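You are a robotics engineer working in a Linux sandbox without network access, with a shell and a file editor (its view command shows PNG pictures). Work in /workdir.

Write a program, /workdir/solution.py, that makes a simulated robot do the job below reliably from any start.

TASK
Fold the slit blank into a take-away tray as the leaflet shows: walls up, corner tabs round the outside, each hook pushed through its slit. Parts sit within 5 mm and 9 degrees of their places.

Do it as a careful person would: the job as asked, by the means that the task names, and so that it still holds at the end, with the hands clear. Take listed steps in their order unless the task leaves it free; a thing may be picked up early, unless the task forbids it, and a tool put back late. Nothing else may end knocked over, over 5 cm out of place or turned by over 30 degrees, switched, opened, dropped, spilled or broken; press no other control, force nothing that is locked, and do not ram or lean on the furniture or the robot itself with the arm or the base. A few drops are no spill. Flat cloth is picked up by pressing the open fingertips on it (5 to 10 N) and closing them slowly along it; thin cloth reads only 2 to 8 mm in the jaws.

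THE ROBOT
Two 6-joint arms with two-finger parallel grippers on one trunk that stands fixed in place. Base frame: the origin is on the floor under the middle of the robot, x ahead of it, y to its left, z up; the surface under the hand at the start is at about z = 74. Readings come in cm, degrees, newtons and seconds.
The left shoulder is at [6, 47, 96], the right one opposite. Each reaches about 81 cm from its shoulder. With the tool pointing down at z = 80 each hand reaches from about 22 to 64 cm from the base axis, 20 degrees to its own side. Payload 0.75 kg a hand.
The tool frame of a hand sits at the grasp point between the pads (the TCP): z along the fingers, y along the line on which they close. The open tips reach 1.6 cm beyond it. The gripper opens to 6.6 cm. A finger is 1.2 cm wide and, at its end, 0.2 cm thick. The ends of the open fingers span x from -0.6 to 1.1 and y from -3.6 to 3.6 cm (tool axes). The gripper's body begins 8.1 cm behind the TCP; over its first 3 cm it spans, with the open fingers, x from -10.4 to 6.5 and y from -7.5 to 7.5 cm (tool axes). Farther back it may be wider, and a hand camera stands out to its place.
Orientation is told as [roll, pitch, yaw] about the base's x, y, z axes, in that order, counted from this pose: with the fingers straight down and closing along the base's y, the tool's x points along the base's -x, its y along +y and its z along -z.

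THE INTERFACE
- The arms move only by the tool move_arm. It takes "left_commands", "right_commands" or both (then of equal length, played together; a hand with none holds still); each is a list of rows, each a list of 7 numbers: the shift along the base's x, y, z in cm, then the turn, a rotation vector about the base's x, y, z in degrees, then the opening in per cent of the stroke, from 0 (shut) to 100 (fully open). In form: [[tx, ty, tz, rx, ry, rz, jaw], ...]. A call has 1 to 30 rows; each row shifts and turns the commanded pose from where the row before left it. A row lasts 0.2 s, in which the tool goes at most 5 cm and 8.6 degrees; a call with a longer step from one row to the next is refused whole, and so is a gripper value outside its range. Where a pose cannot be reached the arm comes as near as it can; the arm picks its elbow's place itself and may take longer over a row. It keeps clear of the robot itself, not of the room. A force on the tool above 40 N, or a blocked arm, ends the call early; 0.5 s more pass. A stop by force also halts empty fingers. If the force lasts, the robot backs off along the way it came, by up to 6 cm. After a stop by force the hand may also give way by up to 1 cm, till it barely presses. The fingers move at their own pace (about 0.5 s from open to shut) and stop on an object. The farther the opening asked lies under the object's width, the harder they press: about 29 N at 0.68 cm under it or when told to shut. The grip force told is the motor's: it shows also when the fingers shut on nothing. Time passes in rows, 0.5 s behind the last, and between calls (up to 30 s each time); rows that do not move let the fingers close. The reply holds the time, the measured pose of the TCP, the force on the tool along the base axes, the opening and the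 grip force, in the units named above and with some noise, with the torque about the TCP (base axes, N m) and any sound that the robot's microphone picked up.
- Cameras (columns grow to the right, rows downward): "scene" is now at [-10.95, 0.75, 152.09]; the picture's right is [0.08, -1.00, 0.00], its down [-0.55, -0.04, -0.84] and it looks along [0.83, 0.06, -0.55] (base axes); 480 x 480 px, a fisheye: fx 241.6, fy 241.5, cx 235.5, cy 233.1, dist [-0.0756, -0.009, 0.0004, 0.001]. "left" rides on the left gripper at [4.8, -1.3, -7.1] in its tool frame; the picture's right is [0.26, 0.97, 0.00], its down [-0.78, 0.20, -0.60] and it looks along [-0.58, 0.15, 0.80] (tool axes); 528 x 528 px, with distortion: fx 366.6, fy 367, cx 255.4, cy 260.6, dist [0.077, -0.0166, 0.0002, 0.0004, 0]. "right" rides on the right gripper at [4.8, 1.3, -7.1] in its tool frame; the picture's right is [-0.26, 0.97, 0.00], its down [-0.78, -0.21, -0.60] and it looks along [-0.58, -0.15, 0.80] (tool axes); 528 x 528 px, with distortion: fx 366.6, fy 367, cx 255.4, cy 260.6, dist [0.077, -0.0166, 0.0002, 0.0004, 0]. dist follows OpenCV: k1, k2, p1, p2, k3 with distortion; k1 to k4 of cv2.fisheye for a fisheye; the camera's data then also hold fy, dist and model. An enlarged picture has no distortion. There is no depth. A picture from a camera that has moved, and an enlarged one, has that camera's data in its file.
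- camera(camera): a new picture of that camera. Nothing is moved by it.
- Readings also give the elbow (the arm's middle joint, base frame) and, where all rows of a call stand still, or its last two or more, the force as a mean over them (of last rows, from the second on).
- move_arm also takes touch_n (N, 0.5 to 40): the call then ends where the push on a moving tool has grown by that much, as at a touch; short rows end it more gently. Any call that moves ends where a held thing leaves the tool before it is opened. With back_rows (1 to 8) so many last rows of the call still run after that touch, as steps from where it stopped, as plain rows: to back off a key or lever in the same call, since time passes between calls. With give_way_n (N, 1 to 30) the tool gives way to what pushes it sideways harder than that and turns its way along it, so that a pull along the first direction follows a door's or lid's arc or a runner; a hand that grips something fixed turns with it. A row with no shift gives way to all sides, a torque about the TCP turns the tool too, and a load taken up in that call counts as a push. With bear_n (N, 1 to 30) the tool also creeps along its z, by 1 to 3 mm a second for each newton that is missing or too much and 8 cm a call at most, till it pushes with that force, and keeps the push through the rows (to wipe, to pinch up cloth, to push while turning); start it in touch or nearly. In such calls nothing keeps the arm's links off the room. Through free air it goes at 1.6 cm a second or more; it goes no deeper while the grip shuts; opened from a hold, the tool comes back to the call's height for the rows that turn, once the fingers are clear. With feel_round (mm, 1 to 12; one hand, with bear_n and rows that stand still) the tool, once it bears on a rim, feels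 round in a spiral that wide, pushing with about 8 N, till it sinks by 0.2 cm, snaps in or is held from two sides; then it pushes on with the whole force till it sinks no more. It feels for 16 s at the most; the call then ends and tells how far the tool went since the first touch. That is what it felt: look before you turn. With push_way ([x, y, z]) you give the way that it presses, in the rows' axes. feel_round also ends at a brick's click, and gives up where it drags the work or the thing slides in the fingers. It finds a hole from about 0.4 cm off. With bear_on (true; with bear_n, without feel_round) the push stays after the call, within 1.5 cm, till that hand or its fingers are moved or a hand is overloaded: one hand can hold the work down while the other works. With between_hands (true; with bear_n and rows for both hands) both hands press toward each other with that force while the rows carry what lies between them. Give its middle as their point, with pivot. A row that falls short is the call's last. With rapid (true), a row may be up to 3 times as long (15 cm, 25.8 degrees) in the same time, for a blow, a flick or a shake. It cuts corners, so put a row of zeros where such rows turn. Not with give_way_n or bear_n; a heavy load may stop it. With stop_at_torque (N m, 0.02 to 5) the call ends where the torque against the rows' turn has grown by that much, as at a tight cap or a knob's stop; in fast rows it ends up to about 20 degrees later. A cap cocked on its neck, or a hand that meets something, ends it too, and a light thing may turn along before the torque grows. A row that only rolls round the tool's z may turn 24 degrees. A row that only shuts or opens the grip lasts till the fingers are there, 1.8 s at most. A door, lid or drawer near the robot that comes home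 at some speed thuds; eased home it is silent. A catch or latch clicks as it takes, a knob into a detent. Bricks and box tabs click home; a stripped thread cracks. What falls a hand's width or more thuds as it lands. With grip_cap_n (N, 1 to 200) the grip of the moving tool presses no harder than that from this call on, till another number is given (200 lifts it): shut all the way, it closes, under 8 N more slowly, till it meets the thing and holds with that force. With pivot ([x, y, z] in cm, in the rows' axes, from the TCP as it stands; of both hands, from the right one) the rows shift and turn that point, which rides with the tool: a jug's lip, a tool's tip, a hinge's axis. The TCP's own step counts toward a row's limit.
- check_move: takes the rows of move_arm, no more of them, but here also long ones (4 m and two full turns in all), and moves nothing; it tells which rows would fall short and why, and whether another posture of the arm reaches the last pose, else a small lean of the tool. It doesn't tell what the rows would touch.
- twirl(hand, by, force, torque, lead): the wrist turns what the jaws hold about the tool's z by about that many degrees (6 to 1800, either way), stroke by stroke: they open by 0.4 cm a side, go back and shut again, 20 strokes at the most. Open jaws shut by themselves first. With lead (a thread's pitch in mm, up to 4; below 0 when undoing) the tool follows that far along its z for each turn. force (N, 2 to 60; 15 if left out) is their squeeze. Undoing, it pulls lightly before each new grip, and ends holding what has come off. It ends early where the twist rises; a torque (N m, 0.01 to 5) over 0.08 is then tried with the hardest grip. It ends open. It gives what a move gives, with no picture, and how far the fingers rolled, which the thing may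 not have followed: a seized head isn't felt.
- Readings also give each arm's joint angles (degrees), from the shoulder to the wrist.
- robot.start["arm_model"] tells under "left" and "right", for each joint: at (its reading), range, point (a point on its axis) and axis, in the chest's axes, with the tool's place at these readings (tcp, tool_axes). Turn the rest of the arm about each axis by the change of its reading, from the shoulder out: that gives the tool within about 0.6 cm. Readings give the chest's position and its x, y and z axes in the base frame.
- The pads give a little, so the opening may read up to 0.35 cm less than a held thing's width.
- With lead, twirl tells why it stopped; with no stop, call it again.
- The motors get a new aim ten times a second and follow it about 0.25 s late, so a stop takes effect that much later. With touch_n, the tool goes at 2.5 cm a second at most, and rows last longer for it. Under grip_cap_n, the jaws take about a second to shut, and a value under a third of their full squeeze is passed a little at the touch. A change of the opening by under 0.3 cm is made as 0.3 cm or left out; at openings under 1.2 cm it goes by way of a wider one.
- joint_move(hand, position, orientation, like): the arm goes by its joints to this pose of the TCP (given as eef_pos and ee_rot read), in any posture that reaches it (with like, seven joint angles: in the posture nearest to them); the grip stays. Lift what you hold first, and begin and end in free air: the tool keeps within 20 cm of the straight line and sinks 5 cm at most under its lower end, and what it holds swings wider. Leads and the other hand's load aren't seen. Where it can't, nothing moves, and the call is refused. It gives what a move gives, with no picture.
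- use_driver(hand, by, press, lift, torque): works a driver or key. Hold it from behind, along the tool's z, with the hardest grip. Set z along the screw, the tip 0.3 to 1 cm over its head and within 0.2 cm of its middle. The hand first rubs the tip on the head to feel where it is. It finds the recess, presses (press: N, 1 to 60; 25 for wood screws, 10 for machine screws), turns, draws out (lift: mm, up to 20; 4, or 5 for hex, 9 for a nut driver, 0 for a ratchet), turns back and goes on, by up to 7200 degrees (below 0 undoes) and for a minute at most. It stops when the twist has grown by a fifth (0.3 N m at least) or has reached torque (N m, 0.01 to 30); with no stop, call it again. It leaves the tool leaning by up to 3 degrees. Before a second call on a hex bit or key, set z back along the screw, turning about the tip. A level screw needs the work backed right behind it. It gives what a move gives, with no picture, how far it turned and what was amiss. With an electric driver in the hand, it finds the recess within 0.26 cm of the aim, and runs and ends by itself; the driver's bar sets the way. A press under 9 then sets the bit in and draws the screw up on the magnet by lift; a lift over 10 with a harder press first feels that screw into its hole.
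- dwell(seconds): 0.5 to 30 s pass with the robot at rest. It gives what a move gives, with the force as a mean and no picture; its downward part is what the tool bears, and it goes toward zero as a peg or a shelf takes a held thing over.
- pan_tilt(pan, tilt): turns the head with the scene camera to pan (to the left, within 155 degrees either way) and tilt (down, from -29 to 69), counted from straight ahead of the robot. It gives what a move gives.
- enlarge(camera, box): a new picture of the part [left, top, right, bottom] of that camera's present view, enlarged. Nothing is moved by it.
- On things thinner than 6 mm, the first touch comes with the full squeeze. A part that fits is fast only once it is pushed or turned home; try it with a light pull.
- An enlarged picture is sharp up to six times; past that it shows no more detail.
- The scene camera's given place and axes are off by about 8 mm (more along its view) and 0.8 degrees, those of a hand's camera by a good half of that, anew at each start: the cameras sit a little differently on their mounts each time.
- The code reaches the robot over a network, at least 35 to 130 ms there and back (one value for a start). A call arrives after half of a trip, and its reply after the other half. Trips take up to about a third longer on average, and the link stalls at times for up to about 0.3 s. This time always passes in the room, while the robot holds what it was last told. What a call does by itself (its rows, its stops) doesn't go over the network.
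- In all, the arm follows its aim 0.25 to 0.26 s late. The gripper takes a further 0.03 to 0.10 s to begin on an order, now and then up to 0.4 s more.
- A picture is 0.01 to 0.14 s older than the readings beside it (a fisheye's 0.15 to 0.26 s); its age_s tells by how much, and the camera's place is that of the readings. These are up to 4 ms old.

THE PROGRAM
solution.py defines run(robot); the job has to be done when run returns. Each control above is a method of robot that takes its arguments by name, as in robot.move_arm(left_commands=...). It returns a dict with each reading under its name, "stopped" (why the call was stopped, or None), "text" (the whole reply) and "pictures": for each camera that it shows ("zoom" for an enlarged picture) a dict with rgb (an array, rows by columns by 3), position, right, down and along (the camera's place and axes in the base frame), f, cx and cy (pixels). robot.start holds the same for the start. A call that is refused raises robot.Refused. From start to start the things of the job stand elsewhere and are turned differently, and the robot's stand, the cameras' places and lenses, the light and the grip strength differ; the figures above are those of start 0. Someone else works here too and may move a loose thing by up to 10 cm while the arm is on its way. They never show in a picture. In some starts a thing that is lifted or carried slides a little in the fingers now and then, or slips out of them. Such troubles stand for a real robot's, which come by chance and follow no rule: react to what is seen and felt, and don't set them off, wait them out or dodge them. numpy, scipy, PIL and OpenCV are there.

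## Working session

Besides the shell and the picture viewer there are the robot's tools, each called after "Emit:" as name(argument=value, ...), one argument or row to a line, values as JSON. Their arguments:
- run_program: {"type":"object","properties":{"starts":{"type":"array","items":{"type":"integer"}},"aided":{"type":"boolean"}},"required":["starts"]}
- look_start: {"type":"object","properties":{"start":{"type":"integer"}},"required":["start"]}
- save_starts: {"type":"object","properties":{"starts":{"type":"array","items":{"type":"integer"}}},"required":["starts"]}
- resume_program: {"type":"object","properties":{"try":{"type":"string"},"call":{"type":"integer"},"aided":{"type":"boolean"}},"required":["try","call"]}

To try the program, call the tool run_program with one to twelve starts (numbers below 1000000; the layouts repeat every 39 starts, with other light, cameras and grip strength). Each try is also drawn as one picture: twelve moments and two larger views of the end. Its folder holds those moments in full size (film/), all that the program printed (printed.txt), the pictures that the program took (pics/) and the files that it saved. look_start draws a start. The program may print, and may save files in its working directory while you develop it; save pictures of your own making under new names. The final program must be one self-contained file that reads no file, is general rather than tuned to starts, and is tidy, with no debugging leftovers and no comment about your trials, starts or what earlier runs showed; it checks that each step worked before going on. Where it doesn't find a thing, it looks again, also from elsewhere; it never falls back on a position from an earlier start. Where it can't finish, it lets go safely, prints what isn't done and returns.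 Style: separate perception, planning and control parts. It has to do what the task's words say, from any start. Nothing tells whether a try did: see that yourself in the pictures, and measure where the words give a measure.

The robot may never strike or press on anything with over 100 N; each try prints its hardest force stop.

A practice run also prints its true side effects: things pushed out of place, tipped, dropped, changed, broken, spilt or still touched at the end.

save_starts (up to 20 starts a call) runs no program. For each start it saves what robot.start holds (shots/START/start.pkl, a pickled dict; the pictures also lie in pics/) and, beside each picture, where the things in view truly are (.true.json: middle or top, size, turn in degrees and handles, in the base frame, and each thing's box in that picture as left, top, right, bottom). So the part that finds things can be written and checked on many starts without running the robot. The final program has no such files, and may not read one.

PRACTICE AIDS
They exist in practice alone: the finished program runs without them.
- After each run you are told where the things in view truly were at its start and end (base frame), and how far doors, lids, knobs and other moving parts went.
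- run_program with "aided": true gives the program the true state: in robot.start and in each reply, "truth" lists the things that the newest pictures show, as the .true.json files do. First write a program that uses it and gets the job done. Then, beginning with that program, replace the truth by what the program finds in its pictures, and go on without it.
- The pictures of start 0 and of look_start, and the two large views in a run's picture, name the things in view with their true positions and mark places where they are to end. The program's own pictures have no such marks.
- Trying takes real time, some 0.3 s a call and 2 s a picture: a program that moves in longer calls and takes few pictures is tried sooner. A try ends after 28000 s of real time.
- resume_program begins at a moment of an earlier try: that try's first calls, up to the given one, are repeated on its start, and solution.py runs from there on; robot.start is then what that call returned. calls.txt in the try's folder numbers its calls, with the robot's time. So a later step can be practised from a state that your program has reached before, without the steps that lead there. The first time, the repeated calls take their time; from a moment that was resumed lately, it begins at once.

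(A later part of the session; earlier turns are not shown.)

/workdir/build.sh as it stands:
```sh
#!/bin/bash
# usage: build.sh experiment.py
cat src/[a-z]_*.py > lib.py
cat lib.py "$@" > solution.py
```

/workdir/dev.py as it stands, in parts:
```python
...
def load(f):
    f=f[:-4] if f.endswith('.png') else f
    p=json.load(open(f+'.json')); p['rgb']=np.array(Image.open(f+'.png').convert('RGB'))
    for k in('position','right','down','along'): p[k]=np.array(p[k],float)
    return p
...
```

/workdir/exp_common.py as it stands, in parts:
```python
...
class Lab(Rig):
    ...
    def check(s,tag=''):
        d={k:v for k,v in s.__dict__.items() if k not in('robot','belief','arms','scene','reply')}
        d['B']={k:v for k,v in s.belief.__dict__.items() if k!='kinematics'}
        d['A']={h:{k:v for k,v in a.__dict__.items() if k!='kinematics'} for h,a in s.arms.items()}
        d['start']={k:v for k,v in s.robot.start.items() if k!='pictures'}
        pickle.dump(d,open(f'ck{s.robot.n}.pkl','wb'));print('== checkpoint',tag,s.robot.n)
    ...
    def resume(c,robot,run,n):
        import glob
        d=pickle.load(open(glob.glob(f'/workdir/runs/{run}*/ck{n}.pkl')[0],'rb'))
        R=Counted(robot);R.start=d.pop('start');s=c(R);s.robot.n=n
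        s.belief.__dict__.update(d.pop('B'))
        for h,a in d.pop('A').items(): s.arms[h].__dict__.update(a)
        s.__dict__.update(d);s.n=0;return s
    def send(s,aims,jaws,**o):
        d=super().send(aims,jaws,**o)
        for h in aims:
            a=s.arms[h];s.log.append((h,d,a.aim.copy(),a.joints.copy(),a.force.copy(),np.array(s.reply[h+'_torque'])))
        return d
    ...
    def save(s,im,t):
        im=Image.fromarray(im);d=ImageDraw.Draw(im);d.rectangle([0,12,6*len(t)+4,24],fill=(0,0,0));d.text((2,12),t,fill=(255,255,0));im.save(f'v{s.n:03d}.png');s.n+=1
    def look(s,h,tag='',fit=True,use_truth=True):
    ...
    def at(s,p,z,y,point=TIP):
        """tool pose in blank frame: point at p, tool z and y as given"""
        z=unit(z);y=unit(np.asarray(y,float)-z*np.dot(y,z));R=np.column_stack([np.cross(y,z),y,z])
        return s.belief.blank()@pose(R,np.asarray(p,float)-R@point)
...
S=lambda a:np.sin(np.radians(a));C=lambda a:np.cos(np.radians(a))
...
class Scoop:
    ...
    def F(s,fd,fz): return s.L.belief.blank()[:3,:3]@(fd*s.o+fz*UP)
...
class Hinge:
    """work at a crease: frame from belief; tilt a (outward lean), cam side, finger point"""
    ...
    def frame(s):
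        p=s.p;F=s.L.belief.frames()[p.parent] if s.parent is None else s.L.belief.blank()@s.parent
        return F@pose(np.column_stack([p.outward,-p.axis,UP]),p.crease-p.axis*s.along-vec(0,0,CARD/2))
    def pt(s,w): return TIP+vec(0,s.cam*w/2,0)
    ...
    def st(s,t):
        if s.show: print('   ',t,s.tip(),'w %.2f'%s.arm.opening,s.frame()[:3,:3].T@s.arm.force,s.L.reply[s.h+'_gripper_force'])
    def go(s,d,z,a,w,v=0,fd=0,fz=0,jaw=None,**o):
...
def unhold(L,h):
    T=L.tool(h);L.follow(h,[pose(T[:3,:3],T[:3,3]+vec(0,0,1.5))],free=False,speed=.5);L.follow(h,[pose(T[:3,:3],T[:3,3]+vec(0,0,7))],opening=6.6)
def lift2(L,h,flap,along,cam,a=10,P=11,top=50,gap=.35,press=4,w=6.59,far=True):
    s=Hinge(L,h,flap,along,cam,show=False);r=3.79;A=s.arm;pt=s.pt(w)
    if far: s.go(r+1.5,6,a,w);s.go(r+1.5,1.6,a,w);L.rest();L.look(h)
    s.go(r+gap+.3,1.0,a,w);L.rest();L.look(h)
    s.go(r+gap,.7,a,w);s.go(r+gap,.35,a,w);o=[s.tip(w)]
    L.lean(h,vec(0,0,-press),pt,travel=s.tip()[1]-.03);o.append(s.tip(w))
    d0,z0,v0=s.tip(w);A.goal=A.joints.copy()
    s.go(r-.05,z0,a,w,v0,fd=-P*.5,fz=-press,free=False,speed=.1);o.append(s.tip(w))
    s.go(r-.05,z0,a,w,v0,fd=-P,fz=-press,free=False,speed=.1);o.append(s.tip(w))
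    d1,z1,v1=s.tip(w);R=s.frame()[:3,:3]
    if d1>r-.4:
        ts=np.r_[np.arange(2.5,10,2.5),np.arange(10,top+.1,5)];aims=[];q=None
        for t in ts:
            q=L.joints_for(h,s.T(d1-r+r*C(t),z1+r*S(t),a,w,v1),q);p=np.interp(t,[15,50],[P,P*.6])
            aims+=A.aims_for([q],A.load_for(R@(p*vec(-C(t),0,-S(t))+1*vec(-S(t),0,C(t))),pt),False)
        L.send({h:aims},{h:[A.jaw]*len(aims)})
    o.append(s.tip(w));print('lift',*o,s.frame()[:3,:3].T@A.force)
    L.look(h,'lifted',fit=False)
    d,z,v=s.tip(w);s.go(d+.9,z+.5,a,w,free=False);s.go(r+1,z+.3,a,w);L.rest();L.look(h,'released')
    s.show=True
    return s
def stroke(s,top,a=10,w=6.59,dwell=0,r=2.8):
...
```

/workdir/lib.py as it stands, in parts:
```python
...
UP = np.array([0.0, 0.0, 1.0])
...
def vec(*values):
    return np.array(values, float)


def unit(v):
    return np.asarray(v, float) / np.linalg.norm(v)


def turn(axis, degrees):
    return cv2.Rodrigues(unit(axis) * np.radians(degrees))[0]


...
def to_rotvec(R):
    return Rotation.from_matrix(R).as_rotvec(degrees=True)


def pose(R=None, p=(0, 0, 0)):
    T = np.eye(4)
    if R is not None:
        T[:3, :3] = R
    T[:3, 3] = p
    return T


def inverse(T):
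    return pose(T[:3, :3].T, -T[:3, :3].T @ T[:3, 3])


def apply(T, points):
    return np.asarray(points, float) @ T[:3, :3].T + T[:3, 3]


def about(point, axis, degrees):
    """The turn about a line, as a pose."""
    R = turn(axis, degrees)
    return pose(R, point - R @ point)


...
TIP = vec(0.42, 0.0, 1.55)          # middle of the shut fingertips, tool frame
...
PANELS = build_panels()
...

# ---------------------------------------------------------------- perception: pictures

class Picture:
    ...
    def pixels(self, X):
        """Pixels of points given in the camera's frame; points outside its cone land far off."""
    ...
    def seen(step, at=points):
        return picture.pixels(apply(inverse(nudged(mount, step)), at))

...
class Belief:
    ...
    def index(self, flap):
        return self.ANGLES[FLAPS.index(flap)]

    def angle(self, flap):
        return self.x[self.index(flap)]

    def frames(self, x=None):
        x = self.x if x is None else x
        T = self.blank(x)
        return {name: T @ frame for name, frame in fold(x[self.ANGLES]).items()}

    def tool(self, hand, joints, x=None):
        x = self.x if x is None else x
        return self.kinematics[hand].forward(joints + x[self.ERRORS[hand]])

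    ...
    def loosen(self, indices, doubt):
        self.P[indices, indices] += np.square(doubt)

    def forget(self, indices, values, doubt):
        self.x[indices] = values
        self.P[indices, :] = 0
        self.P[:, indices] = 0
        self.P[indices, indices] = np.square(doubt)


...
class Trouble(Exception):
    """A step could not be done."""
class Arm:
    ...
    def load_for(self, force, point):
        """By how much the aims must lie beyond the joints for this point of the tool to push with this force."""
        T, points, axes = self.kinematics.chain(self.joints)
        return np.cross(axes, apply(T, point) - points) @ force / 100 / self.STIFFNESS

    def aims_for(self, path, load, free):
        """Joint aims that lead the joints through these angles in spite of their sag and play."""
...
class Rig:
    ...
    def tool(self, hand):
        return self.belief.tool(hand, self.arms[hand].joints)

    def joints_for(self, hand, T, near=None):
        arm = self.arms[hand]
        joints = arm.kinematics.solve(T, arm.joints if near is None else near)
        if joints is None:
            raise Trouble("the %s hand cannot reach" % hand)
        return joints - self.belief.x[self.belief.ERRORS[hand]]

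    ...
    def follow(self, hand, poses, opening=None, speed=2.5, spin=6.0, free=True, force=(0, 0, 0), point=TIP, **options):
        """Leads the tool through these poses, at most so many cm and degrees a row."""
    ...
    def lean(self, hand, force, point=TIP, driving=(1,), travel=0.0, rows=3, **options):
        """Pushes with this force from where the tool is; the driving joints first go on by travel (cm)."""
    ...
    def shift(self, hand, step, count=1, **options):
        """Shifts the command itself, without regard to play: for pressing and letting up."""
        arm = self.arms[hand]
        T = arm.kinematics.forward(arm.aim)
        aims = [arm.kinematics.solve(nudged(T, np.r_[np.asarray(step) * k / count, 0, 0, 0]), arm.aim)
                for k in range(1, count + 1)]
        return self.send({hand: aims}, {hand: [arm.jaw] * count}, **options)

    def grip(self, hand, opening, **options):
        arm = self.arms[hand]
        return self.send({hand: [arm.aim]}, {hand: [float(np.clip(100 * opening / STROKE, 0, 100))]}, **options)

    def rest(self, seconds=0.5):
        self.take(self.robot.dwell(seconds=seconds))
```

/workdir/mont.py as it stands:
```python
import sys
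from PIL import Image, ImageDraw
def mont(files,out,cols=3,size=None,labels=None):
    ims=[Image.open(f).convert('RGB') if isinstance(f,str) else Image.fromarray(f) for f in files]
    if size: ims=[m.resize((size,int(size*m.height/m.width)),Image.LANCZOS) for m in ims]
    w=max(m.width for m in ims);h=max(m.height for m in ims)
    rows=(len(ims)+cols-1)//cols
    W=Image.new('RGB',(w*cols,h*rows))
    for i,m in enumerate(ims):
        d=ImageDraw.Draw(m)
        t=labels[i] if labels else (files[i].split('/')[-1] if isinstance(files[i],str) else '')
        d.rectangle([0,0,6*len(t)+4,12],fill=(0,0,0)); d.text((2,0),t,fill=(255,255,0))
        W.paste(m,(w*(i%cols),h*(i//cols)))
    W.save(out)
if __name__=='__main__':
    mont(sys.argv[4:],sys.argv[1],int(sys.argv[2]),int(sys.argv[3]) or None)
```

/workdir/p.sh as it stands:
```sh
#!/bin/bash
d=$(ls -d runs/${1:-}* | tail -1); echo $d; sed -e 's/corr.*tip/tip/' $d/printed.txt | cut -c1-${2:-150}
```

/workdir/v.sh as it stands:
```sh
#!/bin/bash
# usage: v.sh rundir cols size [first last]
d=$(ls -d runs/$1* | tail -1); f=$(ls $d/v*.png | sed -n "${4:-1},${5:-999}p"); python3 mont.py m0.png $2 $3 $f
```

View /workdir/m0.png

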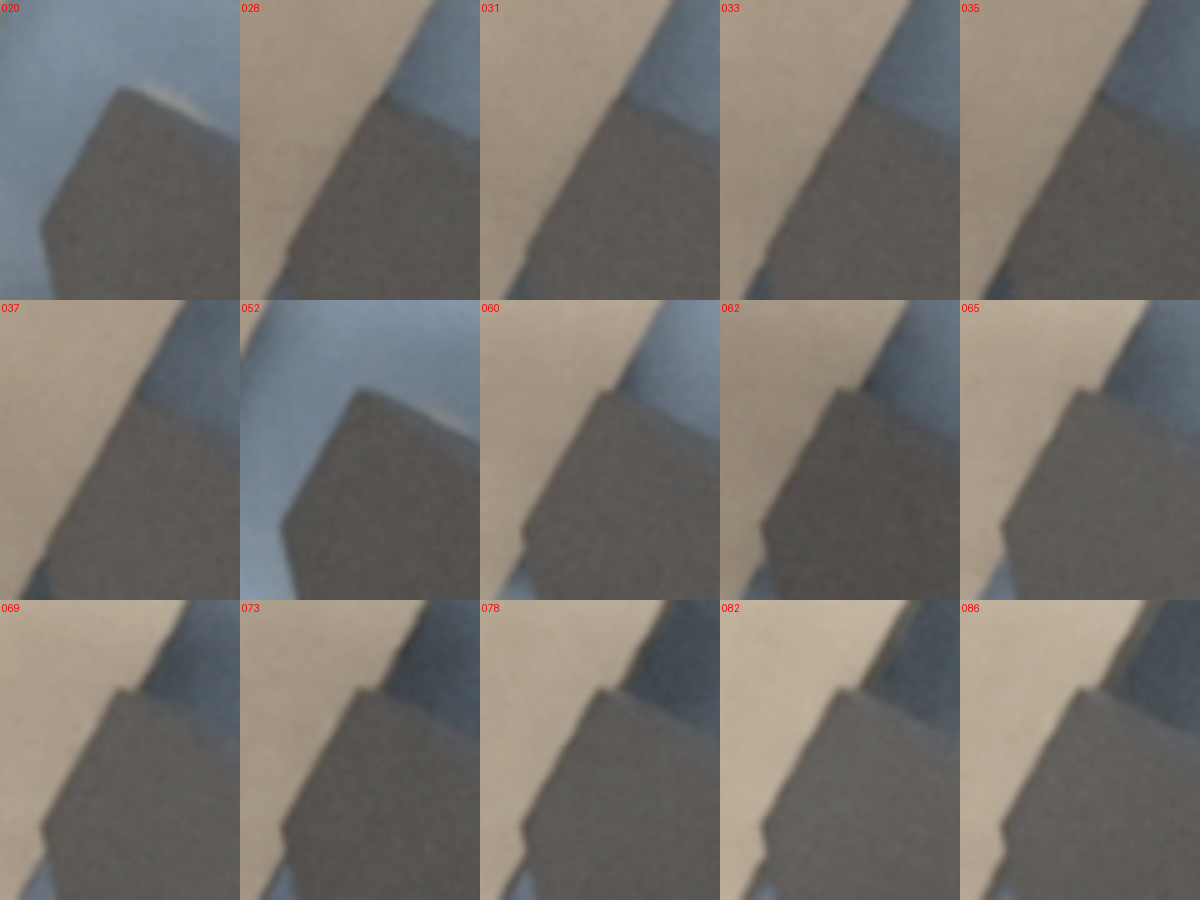

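```bash
cd /workdir; grep -n "H[-+][-+]=" runs/024*/printed.txt | sed -e 's/corr.*tip/tip/' | cut -c1-140 | head -20; ls runs/024*; grep -o "hook[^;]*on the way[^;]*" runs/024*/* 2>/dev/null | head
```

```text
11:c5.6 T++=26 H++=-140 ([35.1, 4.7, 74.1], -80.0, 0)
13:c4.6 T++=30 H++=-140 ([35.1, 4.7, 74.1], -80.0, 0)
15:c3.6 T++=63 H++=-140 ([35.1, 4.7, 74.1], -80.0, 0)
17:c2.6 H++=-140 T++=73 ([35.1, 4.7, 74.1], -80.0, 0)
19:c0.0 H++=-117 T++=84 ([35.2, 4.7, 74.1], -79.0, 0)
21:after right 102 0.89 tip [15.46 12.33  2.19] H++=-64 T++=48 T-+=1 E-=1 ([35.0, 4.8, 74.1], -80.0, 0)
25:1.00 0.35 H++=40 T++=32 T-+=1 E-=1 ([36.1, 1.3, 74.1], -78.0, 0)
27:0.55 0.45 H++=44 T++=29 T-+=1 E-=1 ([36.0, 1.2, 74.1], -77.0, 0)
29:0.30 0.80 H++=44 T++=29 T-+=1 E-=1 ([36.1, 1.4, 74.1], -77.0, 0)
31:-0.10 0.85 H++=46 T++=28 T-+=1 E-=1 ([35.6, 2.4, 74.1], -77.0, 0)
33:-0.50 0.75 H++=47 T++=28 T-+=1 E-=1 ([34.6, 3.4, 74.1], -76.0, 0)
35:pressed H++=47 T++=27 T-+=1 E-=1 ([34.5, 3.4, 74.1], -76.0, 0)
36:after right 0 0.00 tip [19.2  12.4   1.33] H++=8 T++=48 T-+=1 E-=1 ([32.8, 2.4, 74.1], -75.0, 0)
calls.txt
ck15.pkl
ck46.pkl
ck67.pkl
film
film.png
pics
printed.txt
solution.py
v000.png
v001.png
v002.png
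v003.png
v004.png
v005.png
v006.png
v007.png
v008.png
v009.png
v010.png
v011.png
v012.png
v013.png
v014.png
v015.png
```

```bash
cd /workdir; cat dev.py | head -40; cat > top.py <<'EOF'
from lib import *
import pickle,json,sys
from PIL import Image
tiles=[]
for n in range(39):
    st=pickle.load(open(f'shots/{n}/start.pkl','rb'));p=Picture(st['pictures']['scene'])
    k=2.0;ys=np.arange(50,-50,-1/k);xs=np.arange(85,0,-1/k)
    X,Y=np.meshgrid(xs,ys,indexing='ij');P=np.c_[X.ravel(),Y.ravel(),np.full(X.size,74)]
    uv=p.pixels(apply(inverse(p.pose),P)).reshape(*X.shape,2).astype(np.float32)
    im=cv2.remap(p.rgb,uv[...,0],uv[...,1],cv2.INTER_LINEAR)
    im=(255*(im/255.)**.7).astype(np.uint8).copy()
    px=lambda q:(int((50-q[1])*k),int((85-q[0])*k))
    for t in json.load(open(f'shots/{n}/pics/000_scene.true.json'))['things']:
        if t['name'] in('slit tray blank','tray leaflet'):
            a,b=(19.6,14.7) if 'blank' in t['name'] else (t['size'][0]/2,t['size'][1]/2)
            R=turn(UP,t['yaw']);c=[px(R@vec(a*i,b*j,0)+t['centre']) for i,j in((1,1),(1,-1),(-1,-1),(-1,1))]
            cv2.polylines(im,[np.array(c)],True,(255,0,0) if 'blank' in t['name'] else (255,255,0),1)
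    cv2.line(im,px((24,50)),px((24,-50)),(0,255,0));cv2.putText(im,str(n),(3,14),0,.5,(255,0,255),2)
    tiles.append(im)
tiles.append(tiles[0]*0)
Image.fromarray(np.vstack([np.hstack(tiles[i*8:i*8+8]) for i in range(5)])).save('m0.png')
EOF
python3 top.py
```

```text
import json,numpy as np,cv2,glob,os,pickle
from PIL import Image
from scipy.spatial.transform import Rotation as Rot
from scipy.ndimage import map_coordinates
from scipy.optimize import least_squares
def load(f):
    f=f[:-4] if f.endswith('.png') else f
    p=json.load(open(f+'.json')); p['rgb']=np.array(Image.open(f+'.png').convert('RGB'))
    for k in('position','right','down','along'): p[k]=np.array(p[k],float)
    return p
def plot(series,w=320,h=240,title='',line=False):
    """series: list of (x,y)"""
    im=np.full((h,w,3),255,np.uint8)
    X=np.concatenate([np.asarray(s[0],float) for s in series]);Y=np.concatenate([np.asarray(s[1],float) for s in series])
    x0,x1,y0,y1=X.min(),X.max()+1e-9,Y.min(),Y.max()+1e-9
    f=lambda x,y:(int(35+(x-x0)/(x1-x0)*(w-42)),int(h-18-(y-y0)/(y1-y0)*(h-36)))
    if y0<0<y1: cv2.line(im,f(x0,0),f(x1,0),(190,190,190))
    if x0<0<x1: cv2.line(im,f(0,y0),f(0,y1),(190,190,190))
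    for (x,y),c in zip(series,[(0,0,220),(220,0,0),(0,150,0),(200,140,0),(150,0,150),(0,150,150)]*3):
        P=[f(a,b) for a,b in zip(x,y)]
        for p in P: cv2.circle(im,p,2,c,-1)
        if line: cv2.polylines(im,[np.array(P)],False,c)
    T=lambda t,p:cv2.putText(im,t,p,0,.36,(0,0,0))
    T(f'{y1:.2f}',(0,24));T(f'{y0:.2f}',(0,h-18));T(f'{x0:.1f}',(30,h-4));T(f'{x1:.1f}',(w-40,h-4));T(title,(60,12))
    return im
def overlay(fit):
    im=fit.picture.rgb.copy()
    if not hasattr(fit,'uv'): return im
    for u,h,c,l in zip(fit.uv,fit.hit,fit.on_card,fit.lit):
        col=((0,255,255) if c else (0,255,0)) if h else ((255,0,0) if l else (120,120,120))
        cv2.circle(im,(int(u[0]*16),int(u[1]*16)),16,col,-1,cv2.LINE_AA,4)
    return im
def true_place(truth):
    T={t['name'][16:]:t for t in truth if t['name'].startswith('slit')}
    b=T[''];c=np.array(b['centre']);yaw=b['yaw']
    if yaw>0: yaw-=180
    return c,yaw
```

View /workdir/m0.png

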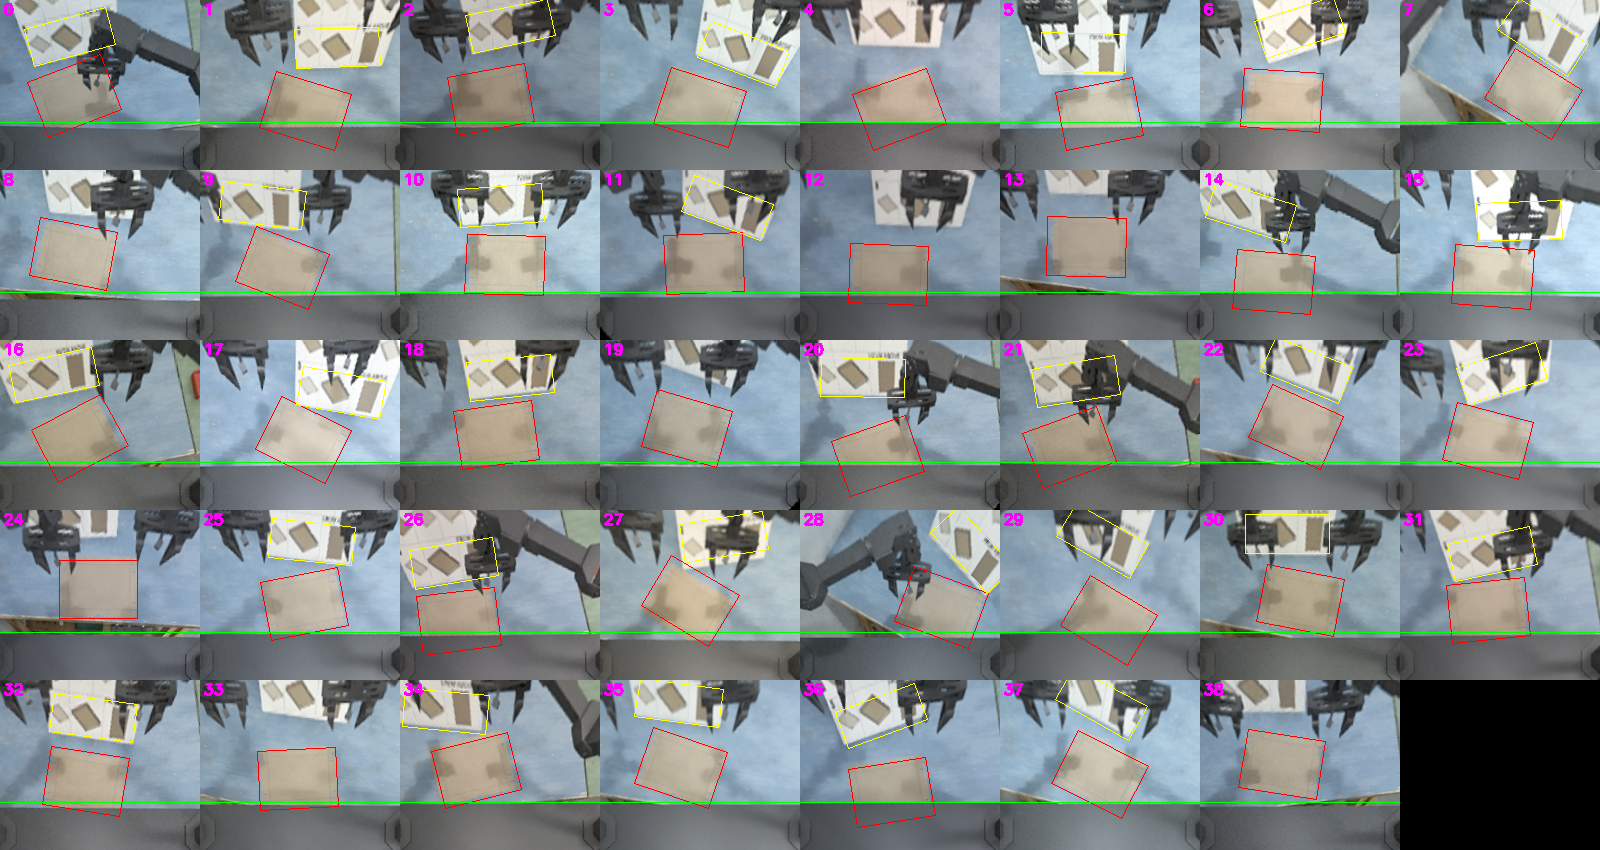

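```bash
cd /workdir; ls runs/033_start2/film; python3 -c "
from PIL import Image
im=Image.open('runs/033_start2/film.png');print(im.size)"
```

```text
00_11s.png
01_22s.png
02_27s.png
03_39s.png
04_49s.png
05_60s.png
06_67s.png
07_81s.png
08_114s.png
09_150s.png
10_159s.png
11_175s.png
(1280, 1000)
```

View /workdir/runs/033_start2/film.png

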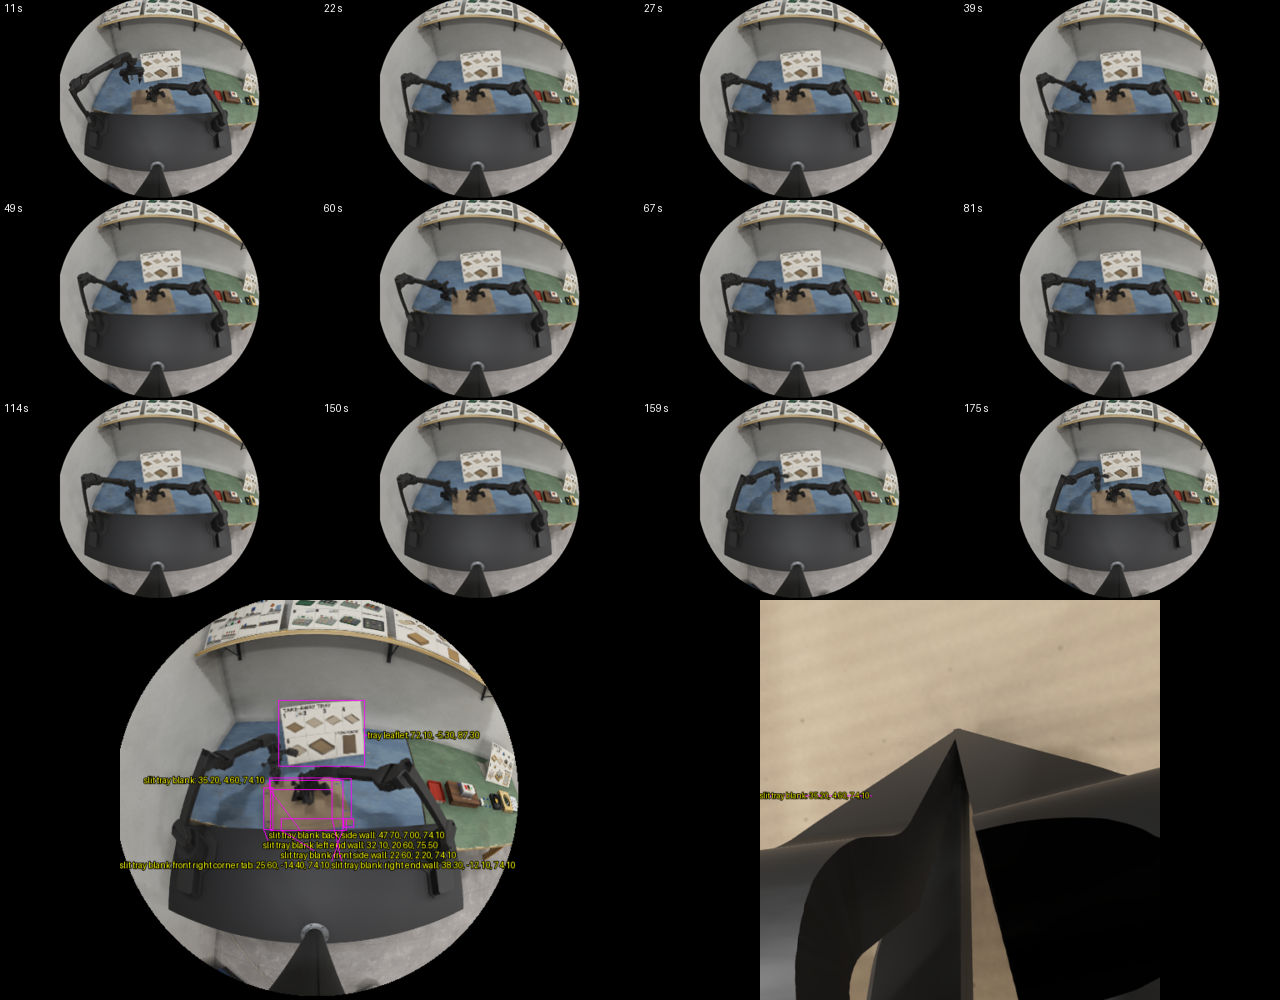

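```bash
cd /workdir; sed -n '1,12p;140,160p' runs/033*/calls.txt | tr '\n' ';'; cat >> exp_common.py <<'EOF'
def lift3(L,h,flap,along,cam,a=25,P=11,top=36,gap=.3,press=3,w=6.59,far=True):
    s=Hinge(L,h,flap,along,cam,show=False);r=3.79;A=s.arm;pt=s.pt(w)
    if far: s.go(r+1.5,6,a,w);s.go(r+1.5,1.6,a,w);L.rest();L.look(h)
    s.go(r+gap+.3,1.0,a,w);L.rest();L.look(h)
    s.go(r+gap,.7,a,w);s.go(r+gap,.35,a,w);o=[s.tip(w)]
    L.lean(h,vec(0,0,-press),pt,travel=s.tip()[1]-.03);o.append(s.tip(w))
    d0,z0,v0=s.tip(w);A.goal=A.joints.copy();R=s.frame()[:3,:3]
    s.go(r-.05,z0,a,w,v0,fd=-P*.5,fz=-press,free=False,speed=.1);o.append(s.tip(w))
    s.go(r-.05,z0,a,w,v0,fd=-P,fz=-press,free=False,speed=.1);o.append(s.tip(w))
    d1,z1,v1=s.tip(w);t0=0;print('lift',*o);rr=r;extra=0;seen=[]
    for k in range(30):
        d,z,v=s.tip(w);t=np.degrees(np.arctan2(z-z1,d-d1+r));r2=np.hypot(z-z1,d-d1+r);seen.append('%.0f/%.2f'%(t,r2))
        if r2<rr-.3 or t>top: break
        rr=r2;extra=np.clip(extra+.25*(t0-t),0,3);t1=min(t0,t+3)+5
        aims=[];q=None;a0=A.aim.copy()
        for t in np.linspace(t1-5,t1,4)[1:]:
            q=L.joints_for(h,s.T(d1-r+rr*C(t),z1+rr*S(t),a,w,v),q)
            aims+=A.aims_for([q],A.load_for(R@(P*vec(-C(t),0,-S(t))+(1+extra)*vec(-S(t),0,C(t))),pt),False)
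        if t0==0: aims=[a0+(aims[0]-a0)*k/6 for k in range(1,6)]+aims
        L.send({h:aims},{h:[A.jaw]*len(aims)});t0=t1
    print('   ',*seen,extra,R.T@A.force)
    d,z,v=s.tip(w);s.go(d+.9,z+.5,a,w,free=False);s.go(r+1,z+.3,a,w);L.rest();L.look(h,'released')
    s.show=True
    return s
def raise_wall(L,h,flap,along,cam,**o):
    for k in range(4):
        s=lift3(L,h,flap,along,cam,far=k==0,**o)
        if L.belief.angle(flap)>8: return s
        L.belief.loosen([0,1,5],[.2,.2,.7])
    raise Trouble('no lift')
def clamp(L,h,flap,along,cam,lean=0,zt=1.8):
    s=Hinge(L,h,flap,along,cam);t=L.belief.angle(flap);d=(3.79*C(t)+zt/np.tan(np.radians(t)))/2
    T=lambda d,z:s.T(d,z,lean,0)
    L.follow(h,[T(d,7)],opening=4.5);L.rest();L.look(h,'over clamp')
    L.follow(h,[T(d,zt)]);L.grip(h,0);s.st('clamped')
    B=L.belief;F=s.frame();p=apply(L.tool(h),TIP);shift=F[:3,0]*((p-F[:3,3])@F[:3,0]+.05)
    B.x[:2]+=shift[:2];B.loosen([0,1,5],[.3,.3,2]);B.forget([B.index(flap)],85-lean,2)
    return s
def carry(L,h,shift,yaw=0):
    B=L.belief;T0=L.tool(h);c=B.x[:3].copy()
    L.follow(h,[pose(None,(*shift,0))@about(c,UP,yaw)@T0],speed=1,spin=3)
    D=L.tool(h)@inverse(T0);B.x[:2]=apply(D,c)[:2];B.x[5]+=to_rotvec(D[:3,:3])[2];B.loosen([0,1,5],[.3,.3,2])
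class Knee:
    """vertical tool at an upright crease; a along the parent, n inward, z height, spin toward the fold"""
    def __init__(s,L,h,flap,cam=-1): s.L,s.h,s.flap,s.cam,s.arm=L,h,flap,cam,L.arms[h];s.fix()
    def fix(s):
        p=PANELS[s.flap];F=s.L.belief.frames()[p.parent];s.o=apply(F,p.crease)*vec(1,1,0)+vec(0,0,74)
        s.a=unit((F[:3,:3]@p.outward)*vec(1,1,0));n=np.cross(UP,s.a);s.sense=np.sign(n@F[:3,2]);s.n=n*s.sense
    def T(s,a,n,z,spin=0):
        x=s.cam*s.a;R=np.column_stack([x,np.cross(-UP,x),-UP])
        return about(s.o,UP,s.sense*spin)@pose(R,s.o+a*s.a+n*s.n+z*UP-R@TIP)
    def tip(s):
        p=apply(s.L.tool(s.h),TIP)-s.o;return vec(p@s.a,p@s.n,p[2])
    def st(s,t): print('   ',t,s.tip(),'w %.2f'%s.arm.opening,vec(s.arm.force@s.a,s.arm.force@s.n,s.arm.force[2]),s.L.reply[s.h+'_gripper_force'])
    def go(s,a,n,z,spin=0,**o): return s.L.follow(s.h,[s.T(a,n,z,spin)],**o)
    def settle(s,a,n,z,spin=0,**o): return s.L.settle(s.h,s.T(a,n,z,spin),**o)
def twist(L,h,c,top=100):
    s=Knee(L,h,('hook',*c));a=.95
    s.go(a+1,1,7,opening=6.6);L.rest();L.look(h,'far');s.fix()
    s.go(a,0,4.5);L.rest();L.look(h,'near');s.fix()
    s.go(a,0,1.9,opening=3.5);L.rest();L.look(h,'down');s.fix()
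    s.settle(a,0,1.9);s.st('at');L.grip(h,0);s.st('pinched');L.look(h,'pinched',fit=False)
    for lo,hi in ((0,top/2),(top/2,top)):
        L.follow(h,[s.T(a,0,1.9,t) for t in np.linspace(lo,hi,7)[1:]]);s.st('twisted');L.look(h,'twisted',fit=False)
    L.rest(3)
    L.follow(h,[s.T(a,0,1.9,t) for t in np.linspace(top,55,5)[1:]]);L.grip(h,1.5);s.go(a,0,4.5,55)
    s.go(a+.5,0,4.5,opening=6.6);L.rest();L.look(h,'after twist')
def channel(L,h,c,w=1.0,g=.35):
    s=Knee(L,h,('hook',*c));n=g+.08-w/2
    s.go(2.0,n,1.8,opening=3.5);L.rest();L.look(h,'ready');s.fix()
    L.grip(h,w);s.settle(1.7,n,1.8);s.st('start')
    for a in (1.1,.7,.3,-.1,-.5):
        s.go(a,n,1.8,speed=.2);s.st('a %.1f'%a);L.look(h,'a %.1f'%a,fit=False)
    L.grip(h,0);s.st('squeezed');L.look(h,'squeezed',fit=False);L.rest(10);L.look(h,'squeezed',fit=False)
    L.grip(h,3);s.go(-.5,n,4.5);s.go(1.5,0,4.5,opening=6.6);L.rest();L.look(h,'after squeeze')
EOF
cat > e13.py <<'EOF'
def run(robot):
    L=Lab.resume(robot,'030',8);f=('side',1)
    s=raise_wall(L,'left',f,9,1);L.check('side lifted')
    stroke(s,95,a=15,dwell=3);s.go(3,8,10,6.6);L.follow('left',[L.at((-20,8,10),-UP,(0,1,0))])
    # drag toward the robot by the holder
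    T=L.tool('right');L.lean('right',vec(0,0,-6));L.arms['right'].goal=L.arms['right'].joints
    L.follow('right',[pose(None,(-4,-4,0))@T],free=False,force=vec(-2,-2,-7),speed=.7)
    L.belief.x[:2]+=(L.tool('right')-T)[:2,3];L.belief.loosen([0,1,5],[.5,.5,3])
    unhold(L,'right');L.check('dragged')
    clamp(L,'right',f,-12,1);L.check('clamped')
    twist(L,'left',(-1,1));L.check('twisted')
    channel(L,'left',(-1,1));L.check('hooked')
EOF
./build.sh exp_common.py e13.py
```

```text
1 2.2 s pan_tilt;2 5.8 s move_arm;3 6.8 s dwell;4 6.9 s camera;5 9.4 s move_arm;6 10.2 s move_arm;7 11.4 s move_arm;8 12.5 s move_arm;9 14.9 s move_arm;10 15.9 s move_arm;11 16.9 s dwell;12 17.0 s camera;140 167.8 s camera;141 168.8 s move_arm;142 169.1 s camera;143 170.0 s move_arm;144 170.1 s camera;145 170.9 s move_arm;146 170.9 s camera;147 171.7 s move_arm;148 171.8 s camera;149 172.8 s move_arm;150 173.6 s move_arm;151 174.6 s dwell;152 174.7 s camera;
```

Emit:
resume_program(
  try="030_start2",
  call=8,
  aided=true,
)

```text
start 2: the program crashed; ended at 114 s after 95 calls; force stops 0; side effects: hooked tray is still touched; picture: runs/034_start2/film.png
truly, at the start (base frame, cm): slit tray blank middle [35.3, 4.4, 74.1], turned -80.0 degrees; slit tray blank right end wall middle [38.3, -12.2, 74.1], turned to 0.0 degrees (shut 90.0, open 0.0); slit tray blank front right corner tab middle [25.5, -14.4, 74.1], turned to 0.0 degrees (shut 90.0, open 0.0); slit tray blank left end wall middle [32.4, 21.1, 74.1], turned to 0.0 degrees (shut 90.0, open 0.0); slit tray blank front side wall middle [22.8, 2.2, 74.1], turned to 0.0 degrees (shut 90.0, open 0.0); slit tray blank back left corner tab middle [45.1, 23.3, 74.1], turned to 0.0 degrees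 (shut 90.0, open 0.0); slit tray blank back right corner tab middle [51.0, -9.9, 74.1], turned to 0.0 degrees (shut 90.0, open 0.0); slit tray blank back left hook middle [44.7, 25.4, 74.1], turned to 0.0 degrees (shut 90.0, open 0.0); slit tray blank back right hook middle [51.4, -12.0, 74.1], turned to 0.0 degrees (shut 90.0, open 0.0); slit tray blank back side wall middle [47.9, 6.7, 74.1], turned to 0.0 degrees (shut 90.0, open 0.0); tray leaflet middle [72.1, -5.3, 87.3], turned -78.0 degrees
truly, at the end (base frame, cm): slit tray blank middle [33.5, 5.4, 74.1], turned -74.0 degrees; slit tray blank back side wall middle [45.9, 8.8, 74.2], turned to 2.2 degrees (shut 90.0, open 0.0); slit tray blank left end wall middle [29.0, 21.7, 74.1], turned to 0.1 degrees (shut 90.0, open 0.0); slit tray blank front side wall middle [21.2, 1.9, 74.1], turned to 0.0 degrees (shut 90.0, open 0.0); slit tray blank right end wall middle [38.1, -11.0, 74.1], turned to 0.1 degrees (shut 90.0, open 0.0); slit tray blank back right corner tab middle [50.5, -7.4, 74.2], turned to 0.0 degrees (shut 90.0, open 0.0); slit tray blank front right corner tab middle [25.6, -14.3, 74.1], turned to 0.0 degrees (shut 90.0, open 0.0); slit tray blank back right hook middle [51.1, -9.5, 74.2], turned to -0.0 degrees (shut 90.0, open 0.0); tray leaflet middle [72.1, -5.3, 87.3], turned -78.0 degrees
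truly, parts that move: slit tray blank right end wall turns from 90 (shut) to 0 (open) degrees: 0 at the start, 0 to 0.1 on the way, 0.1 at the end; slit tray blank front right corner tab turns from 90 (shut) to 0 (open) degrees: 0 at the start, 0 to 0 on the way, 0 at the end; slit tray blank left end wall turns from 90 (shut) to 0 (open) degrees: 0 at the start, 0 to 0.1 on the way, 0.1 at the end; slit tray blank front side wall turns from 90 (shut) to 0 (open) degrees: 0 at the start, 0 to 0 on the way, 0 at the end; slit tray blank back left corner tab turns from 90 (shut) to 0 (open) degrees: 0 at the start, 0 to 0 on the way, 0 at the end; slit tray blank back right corner tab turns from 90 (shut) to 0 (open) degrees: 0 at the start, 0 to 0 on the way, 0 at the end; slit tray blank back left hook turns from 90 (shut) to 0 (open) degrees: 0 at the start, 0 to 0 on the way, -0 at the end; slit tray blank back right hook turns from 90 (shut) to 0 (open) degrees: 0 at the start, 0 to 0 on the way, -0 at the end
 left 221 0.96 corr [ 0.04 -0.74 -0.37 -2.91 -0.49  0.52] tip [-8.38 13.06  2.5 ]  ([35.3, 4.5, 74.1], -80.0, 0)
 left 188 0.92 corr [ 0.09 -0.07 -0.06 -0.01 -0.01 -0.02] tip [-8.88 12.35  2.38]  ([35.3, 4.5, 74.1], -80.0, 0)
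lift [ 4.28  0.54 -0.06] [ 4.   -0.32  0.21] [ 3.7  -0.31  0.25] [ 3.68 -0.3   0.28]
    0/3.79 3/3.71 5/3.65 9/3.48 11/3.34 12/3.20 14/3.02 15/2.90 16/2.84 17/2.74 17/2.62 18/2.47 19/2.44 19/2.38 20/2.27 20/2.20 20/2.19 18/1.99 167/1.35 3.0 [  9.31 -10.9   -6.  ]
released left 48 0.26 corr [0. 0. 0. 0. 0. 0.] tip [-9.33 12.66  1.4 ]  ([34.0, 5.2, 74.1], -76.0, 0)
 left 194 0.94 corr [ 0.16 -0.16 -0.04 -0.26 -0.18  0.04] tip [-7.18 13.86  2.23]  ([34.0, 5.2, 74.1], -76.0, 0)
lift [4.02 0.37 0.11] [ 3.89 -0.31  0.26] [ 3.71 -0.32  0.27] [ 3.68 -0.31  0.31]
    0/3.79 2/3.75 46/0.29 0.7352658760498552 [ 12.38 -13.72  -6.5 ]
released left 168 0.92 corr [ 0.15 -0.16  0.    0.11  0.   -0.36] tip [-8.92 12.82  1.51]  ([34.0, 5.2, 74.1], -76.0, 0)
 left 186 0.93 corr [ 0.01 -0.02 -0.04  0.    0.09 -0.03] tip [-8.77 12.22  2.41]  ([34.0, 5.2, 74.1], -76.0, 0)
lift [3.94 0.12 0.06] [ 3.87 -0.17  0.12] [ 3.69 -0.22  0.14] [ 3.69 -0.21  0.16]
    0/3.79 3/3.77 7/3.79 12/3.74 77/0.73 2.061930791026288 [ 10.55 -12.85  -5.8 ]
released left 186 0.93 corr [ 0.01 -0.03 -0.01 -0.08  0.   -0.01] tip [-9.12 12.75  2.21]  ([34.0, 5.2, 74.1], -76.0, 0)
 left 183 0.92 corr [ 0.   -0.01 -0.03  0.05  0.03 -0.  ] tip [-8.79 12.29  2.39]  ([34.0, 5.2, 74.1], -76.0, 0)
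lift [ 4.08  0.4  -0.06] [ 3.78 -0.38  0.17] [ 3.75 -0.41  0.13] [ 3.74 -0.41  0.18]
    0/3.79 2/3.74 8/3.73 12/3.73 13/3.69 15/3.68 17/3.54 19/3.36 20/3.32 20/3.27 21/3.25 21/3.24 21/3.21 20/3.22 21/3.20 20/3.18 20/3.17 20/3.13 19/3.10 126/1.29 3.0 [  9.55 -11.81  -4.3 ]
released left 120 0.59 corr [ 0.01 -0.02  0.04 -0.32 -0.22  0.06] tip [-9.15 12.93  2.16] S+=2 ([33.5, 5.4, 74.1], -74.0, 0)
Traceback (most recent call last):
  File "solution.py", line 1121, in run
    s=raise_wall(L,'left',f,9,1);L.check('side lifted')
  File "solution.py", line 1073, in raise_wall
    raise Trouble('no lift')
<run_path>.Trouble: no lift
```

```bash
cd /workdir; ./p.sh 034 200
```

```text
runs/034_start2
 left 221 0.96 tip [-8.38 13.06  2.5 ]  ([35.3, 4.5, 74.1], -80.0, 0)
 left 188 0.92 tip [-8.88 12.35  2.38]  ([35.3, 4.5, 74.1], -80.0, 0)
lift [ 4.28  0.54 -0.06] [ 4.   -0.32  0.21] [ 3.7  -0.31  0.25] [ 3.68 -0.3   0.28]
    0/3.79 3/3.71 5/3.65 9/3.48 11/3.34 12/3.20 14/3.02 15/2.90 16/2.84 17/2.74 17/2.62 18/2.47 19/2.44 19/2.38 20/2.27 20/2.20 20/2.19 18/1.99 167/1.35 3.0 [  9.31 -10.9   -6.  ]
released left 48 0.26 tip [-9.33 12.66  1.4 ]  ([34.0, 5.2, 74.1], -76.0, 0)
 left 194 0.94 tip [-7.18 13.86  2.23]  ([34.0, 5.2, 74.1], -76.0, 0)
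lift [4.02 0.37 0.11] [ 3.89 -0.31  0.26] [ 3.71 -0.32  0.27] [ 3.68 -0.31  0.31]
    0/3.79 2/3.75 46/0.29 0.7352658760498552 [ 12.38 -13.72  -6.5 ]
released left 168 0.92 tip [-8.92 12.82  1.51]  ([34.0, 5.2, 74.1], -76.0, 0)
 left 186 0.93 tip [-8.77 12.22  2.41]  ([34.0, 5.2, 74.1], -76.0, 0)
lift [3.94 0.12 0.06] [ 3.87 -0.17  0.12] [ 3.69 -0.22  0.14] [ 3.69 -0.21  0.16]
    0/3.79 3/3.77 7/3.79 12/3.74 77/0.73 2.061930791026288 [ 10.55 -12.85  -5.8 ]
released left 186 0.93 tip [-9.12 12.75  2.21]  ([34.0, 5.2, 74.1], -76.0, 0)
 left 183 0.92 tip [-8.79 12.29  2.39]  ([34.0, 5.2, 74.1], -76.0, 0)
lift [ 4.08  0.4  -0.06] [ 3.78 -0.38  0.17] [ 3.75 -0.41  0.13] [ 3.74 -0.41  0.18]
    0/3.79 2/3.74 8/3.73 12/3.73 13/3.69 15/3.68 17/3.54 19/3.36 20/3.32 20/3.27 21/3.25 21/3.24 21/3.21 20/3.22 21/3.20 20/3.18 20/3.17 20/3.13 19/3.10 126/1.29 3.0 [  9.55 -11.81  -4.3 ]
released left 120 0.59 tip [-9.15 12.93  2.16] S+=2 ([33.5, 5.4, 74.1], -74.0, 0)
Traceback (most recent call last):
  File "solution.py", line 1121, in run
    s=raise_wall(L,'left',f,9,1);L.check('side lifted')
  File "solution.py", line 1073, in raise_wall
    raise Trouble('no lift')
<run_path>.Trouble: no lift
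```

```bash
cd /workdir; python3 -c "
import pickle,numpy as np
np.set_printoptions(precision=2,suppress=True,linewidth=200)
d=pickle.load(open('runs/033_start2/ck124.pkl','rb'))
for h,ok,aim,q,F,M in d['log'][-15:]:
    print(q,'err',aim-q,F)
"; python3 -c "
from PIL import Image
import glob
f=sorted(glob.glob('runs/034_start2/v*.png'));print(len(f))"; ./v.sh 034 3 420 1 6
```

```text
[ 40.32  24.95 115.37  10.13  34.    40.3 ] err [ 0.08 -0.23 -0.47  0.43 -0.64 -0.34] [-4.2  4.8  3.1]
[ 43.04  26.69 108.97   8.04  38.48  45.4 ] err [ 0.75 -0.44 -0.71  0.16 -0.43  0.19] [-7.8 11.1  2.3]
[ 39.91  22.78 115.41  10.06  35.63  40.44] err [ 0.03 -1.72  0.31 -0.15 -0.14  0.19] [ 8.1 -6.2 -5.4]
[ 38.96  21.59 117.5   10.46  34.87  38.98] err [-0.16 -1.55  0.18 -0.05 -0.11  0.  ] [ 8.  -7.9 -4.7]
[ 40.13  22.56 115.78   9.42  35.8   41.06] err [ 0.11 -0.28 -0.89  0.12  0.28 -0.15] [-6.8  5.3  1.5]
[ 40.47  24.83 115.44  10.02  33.83  40.43] err [-0.03 -0.15 -0.68  0.51 -0.3  -0.37] [-5.   4.6  3.1]
[ 42.85  26.49 109.25   8.42  38.35  44.93] err [ 0.9  -0.22 -0.97 -0.17 -0.33  0.58] [-7.8 10.1  2.6]
[ 40.    22.76 115.46   9.68  35.8   40.74] err [-0.1  -1.7   0.28  0.28 -0.34 -0.2 ] [ 7.6 -6.5 -5.4]
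[ 38.97  21.7  117.54  10.2   34.99  39.2 ] err [-0.21 -1.65  0.16  0.26 -0.25 -0.31] [ 7.7 -7.2 -5.2]
[ 39.99  22.35 115.59   9.93  36.29  40.69] err [ 0.39 -0.12 -0.98 -0.52  0.11  0.44] [-6.7  5.5  0.7]
[ 40.43  24.74 115.32  10.55  34.11  40.21] err [ 0.15 -0.13 -0.83 -0.17 -0.27  0.09] [-5.6  4.9  3. ]
[ 43.03  26.46 109.31   7.87  38.11  45.28] err [ 0.72 -0.2  -1.05  0.37 -0.06  0.19] [-8.5  9.8  1.5]
[ 40.05  22.56 115.56   9.72  35.48  40.62] err [-0.14 -1.5   0.16  0.22  0.01 -0.11] [ 7.  -6.8 -6.4]
[ 38.95  21.62 117.42  10.03  35.09  39.43] err [-0.18 -1.57  0.26  0.41 -0.33 -0.57] [ 7.3 -6.6 -5.4]
[ 38.44  13.97 116.88   8.04  42.89  41.  ] err [-0.14 -1.21 -1.1   0.1   0.59  0.22] [ 0.3  1.  -6.6]
9
```

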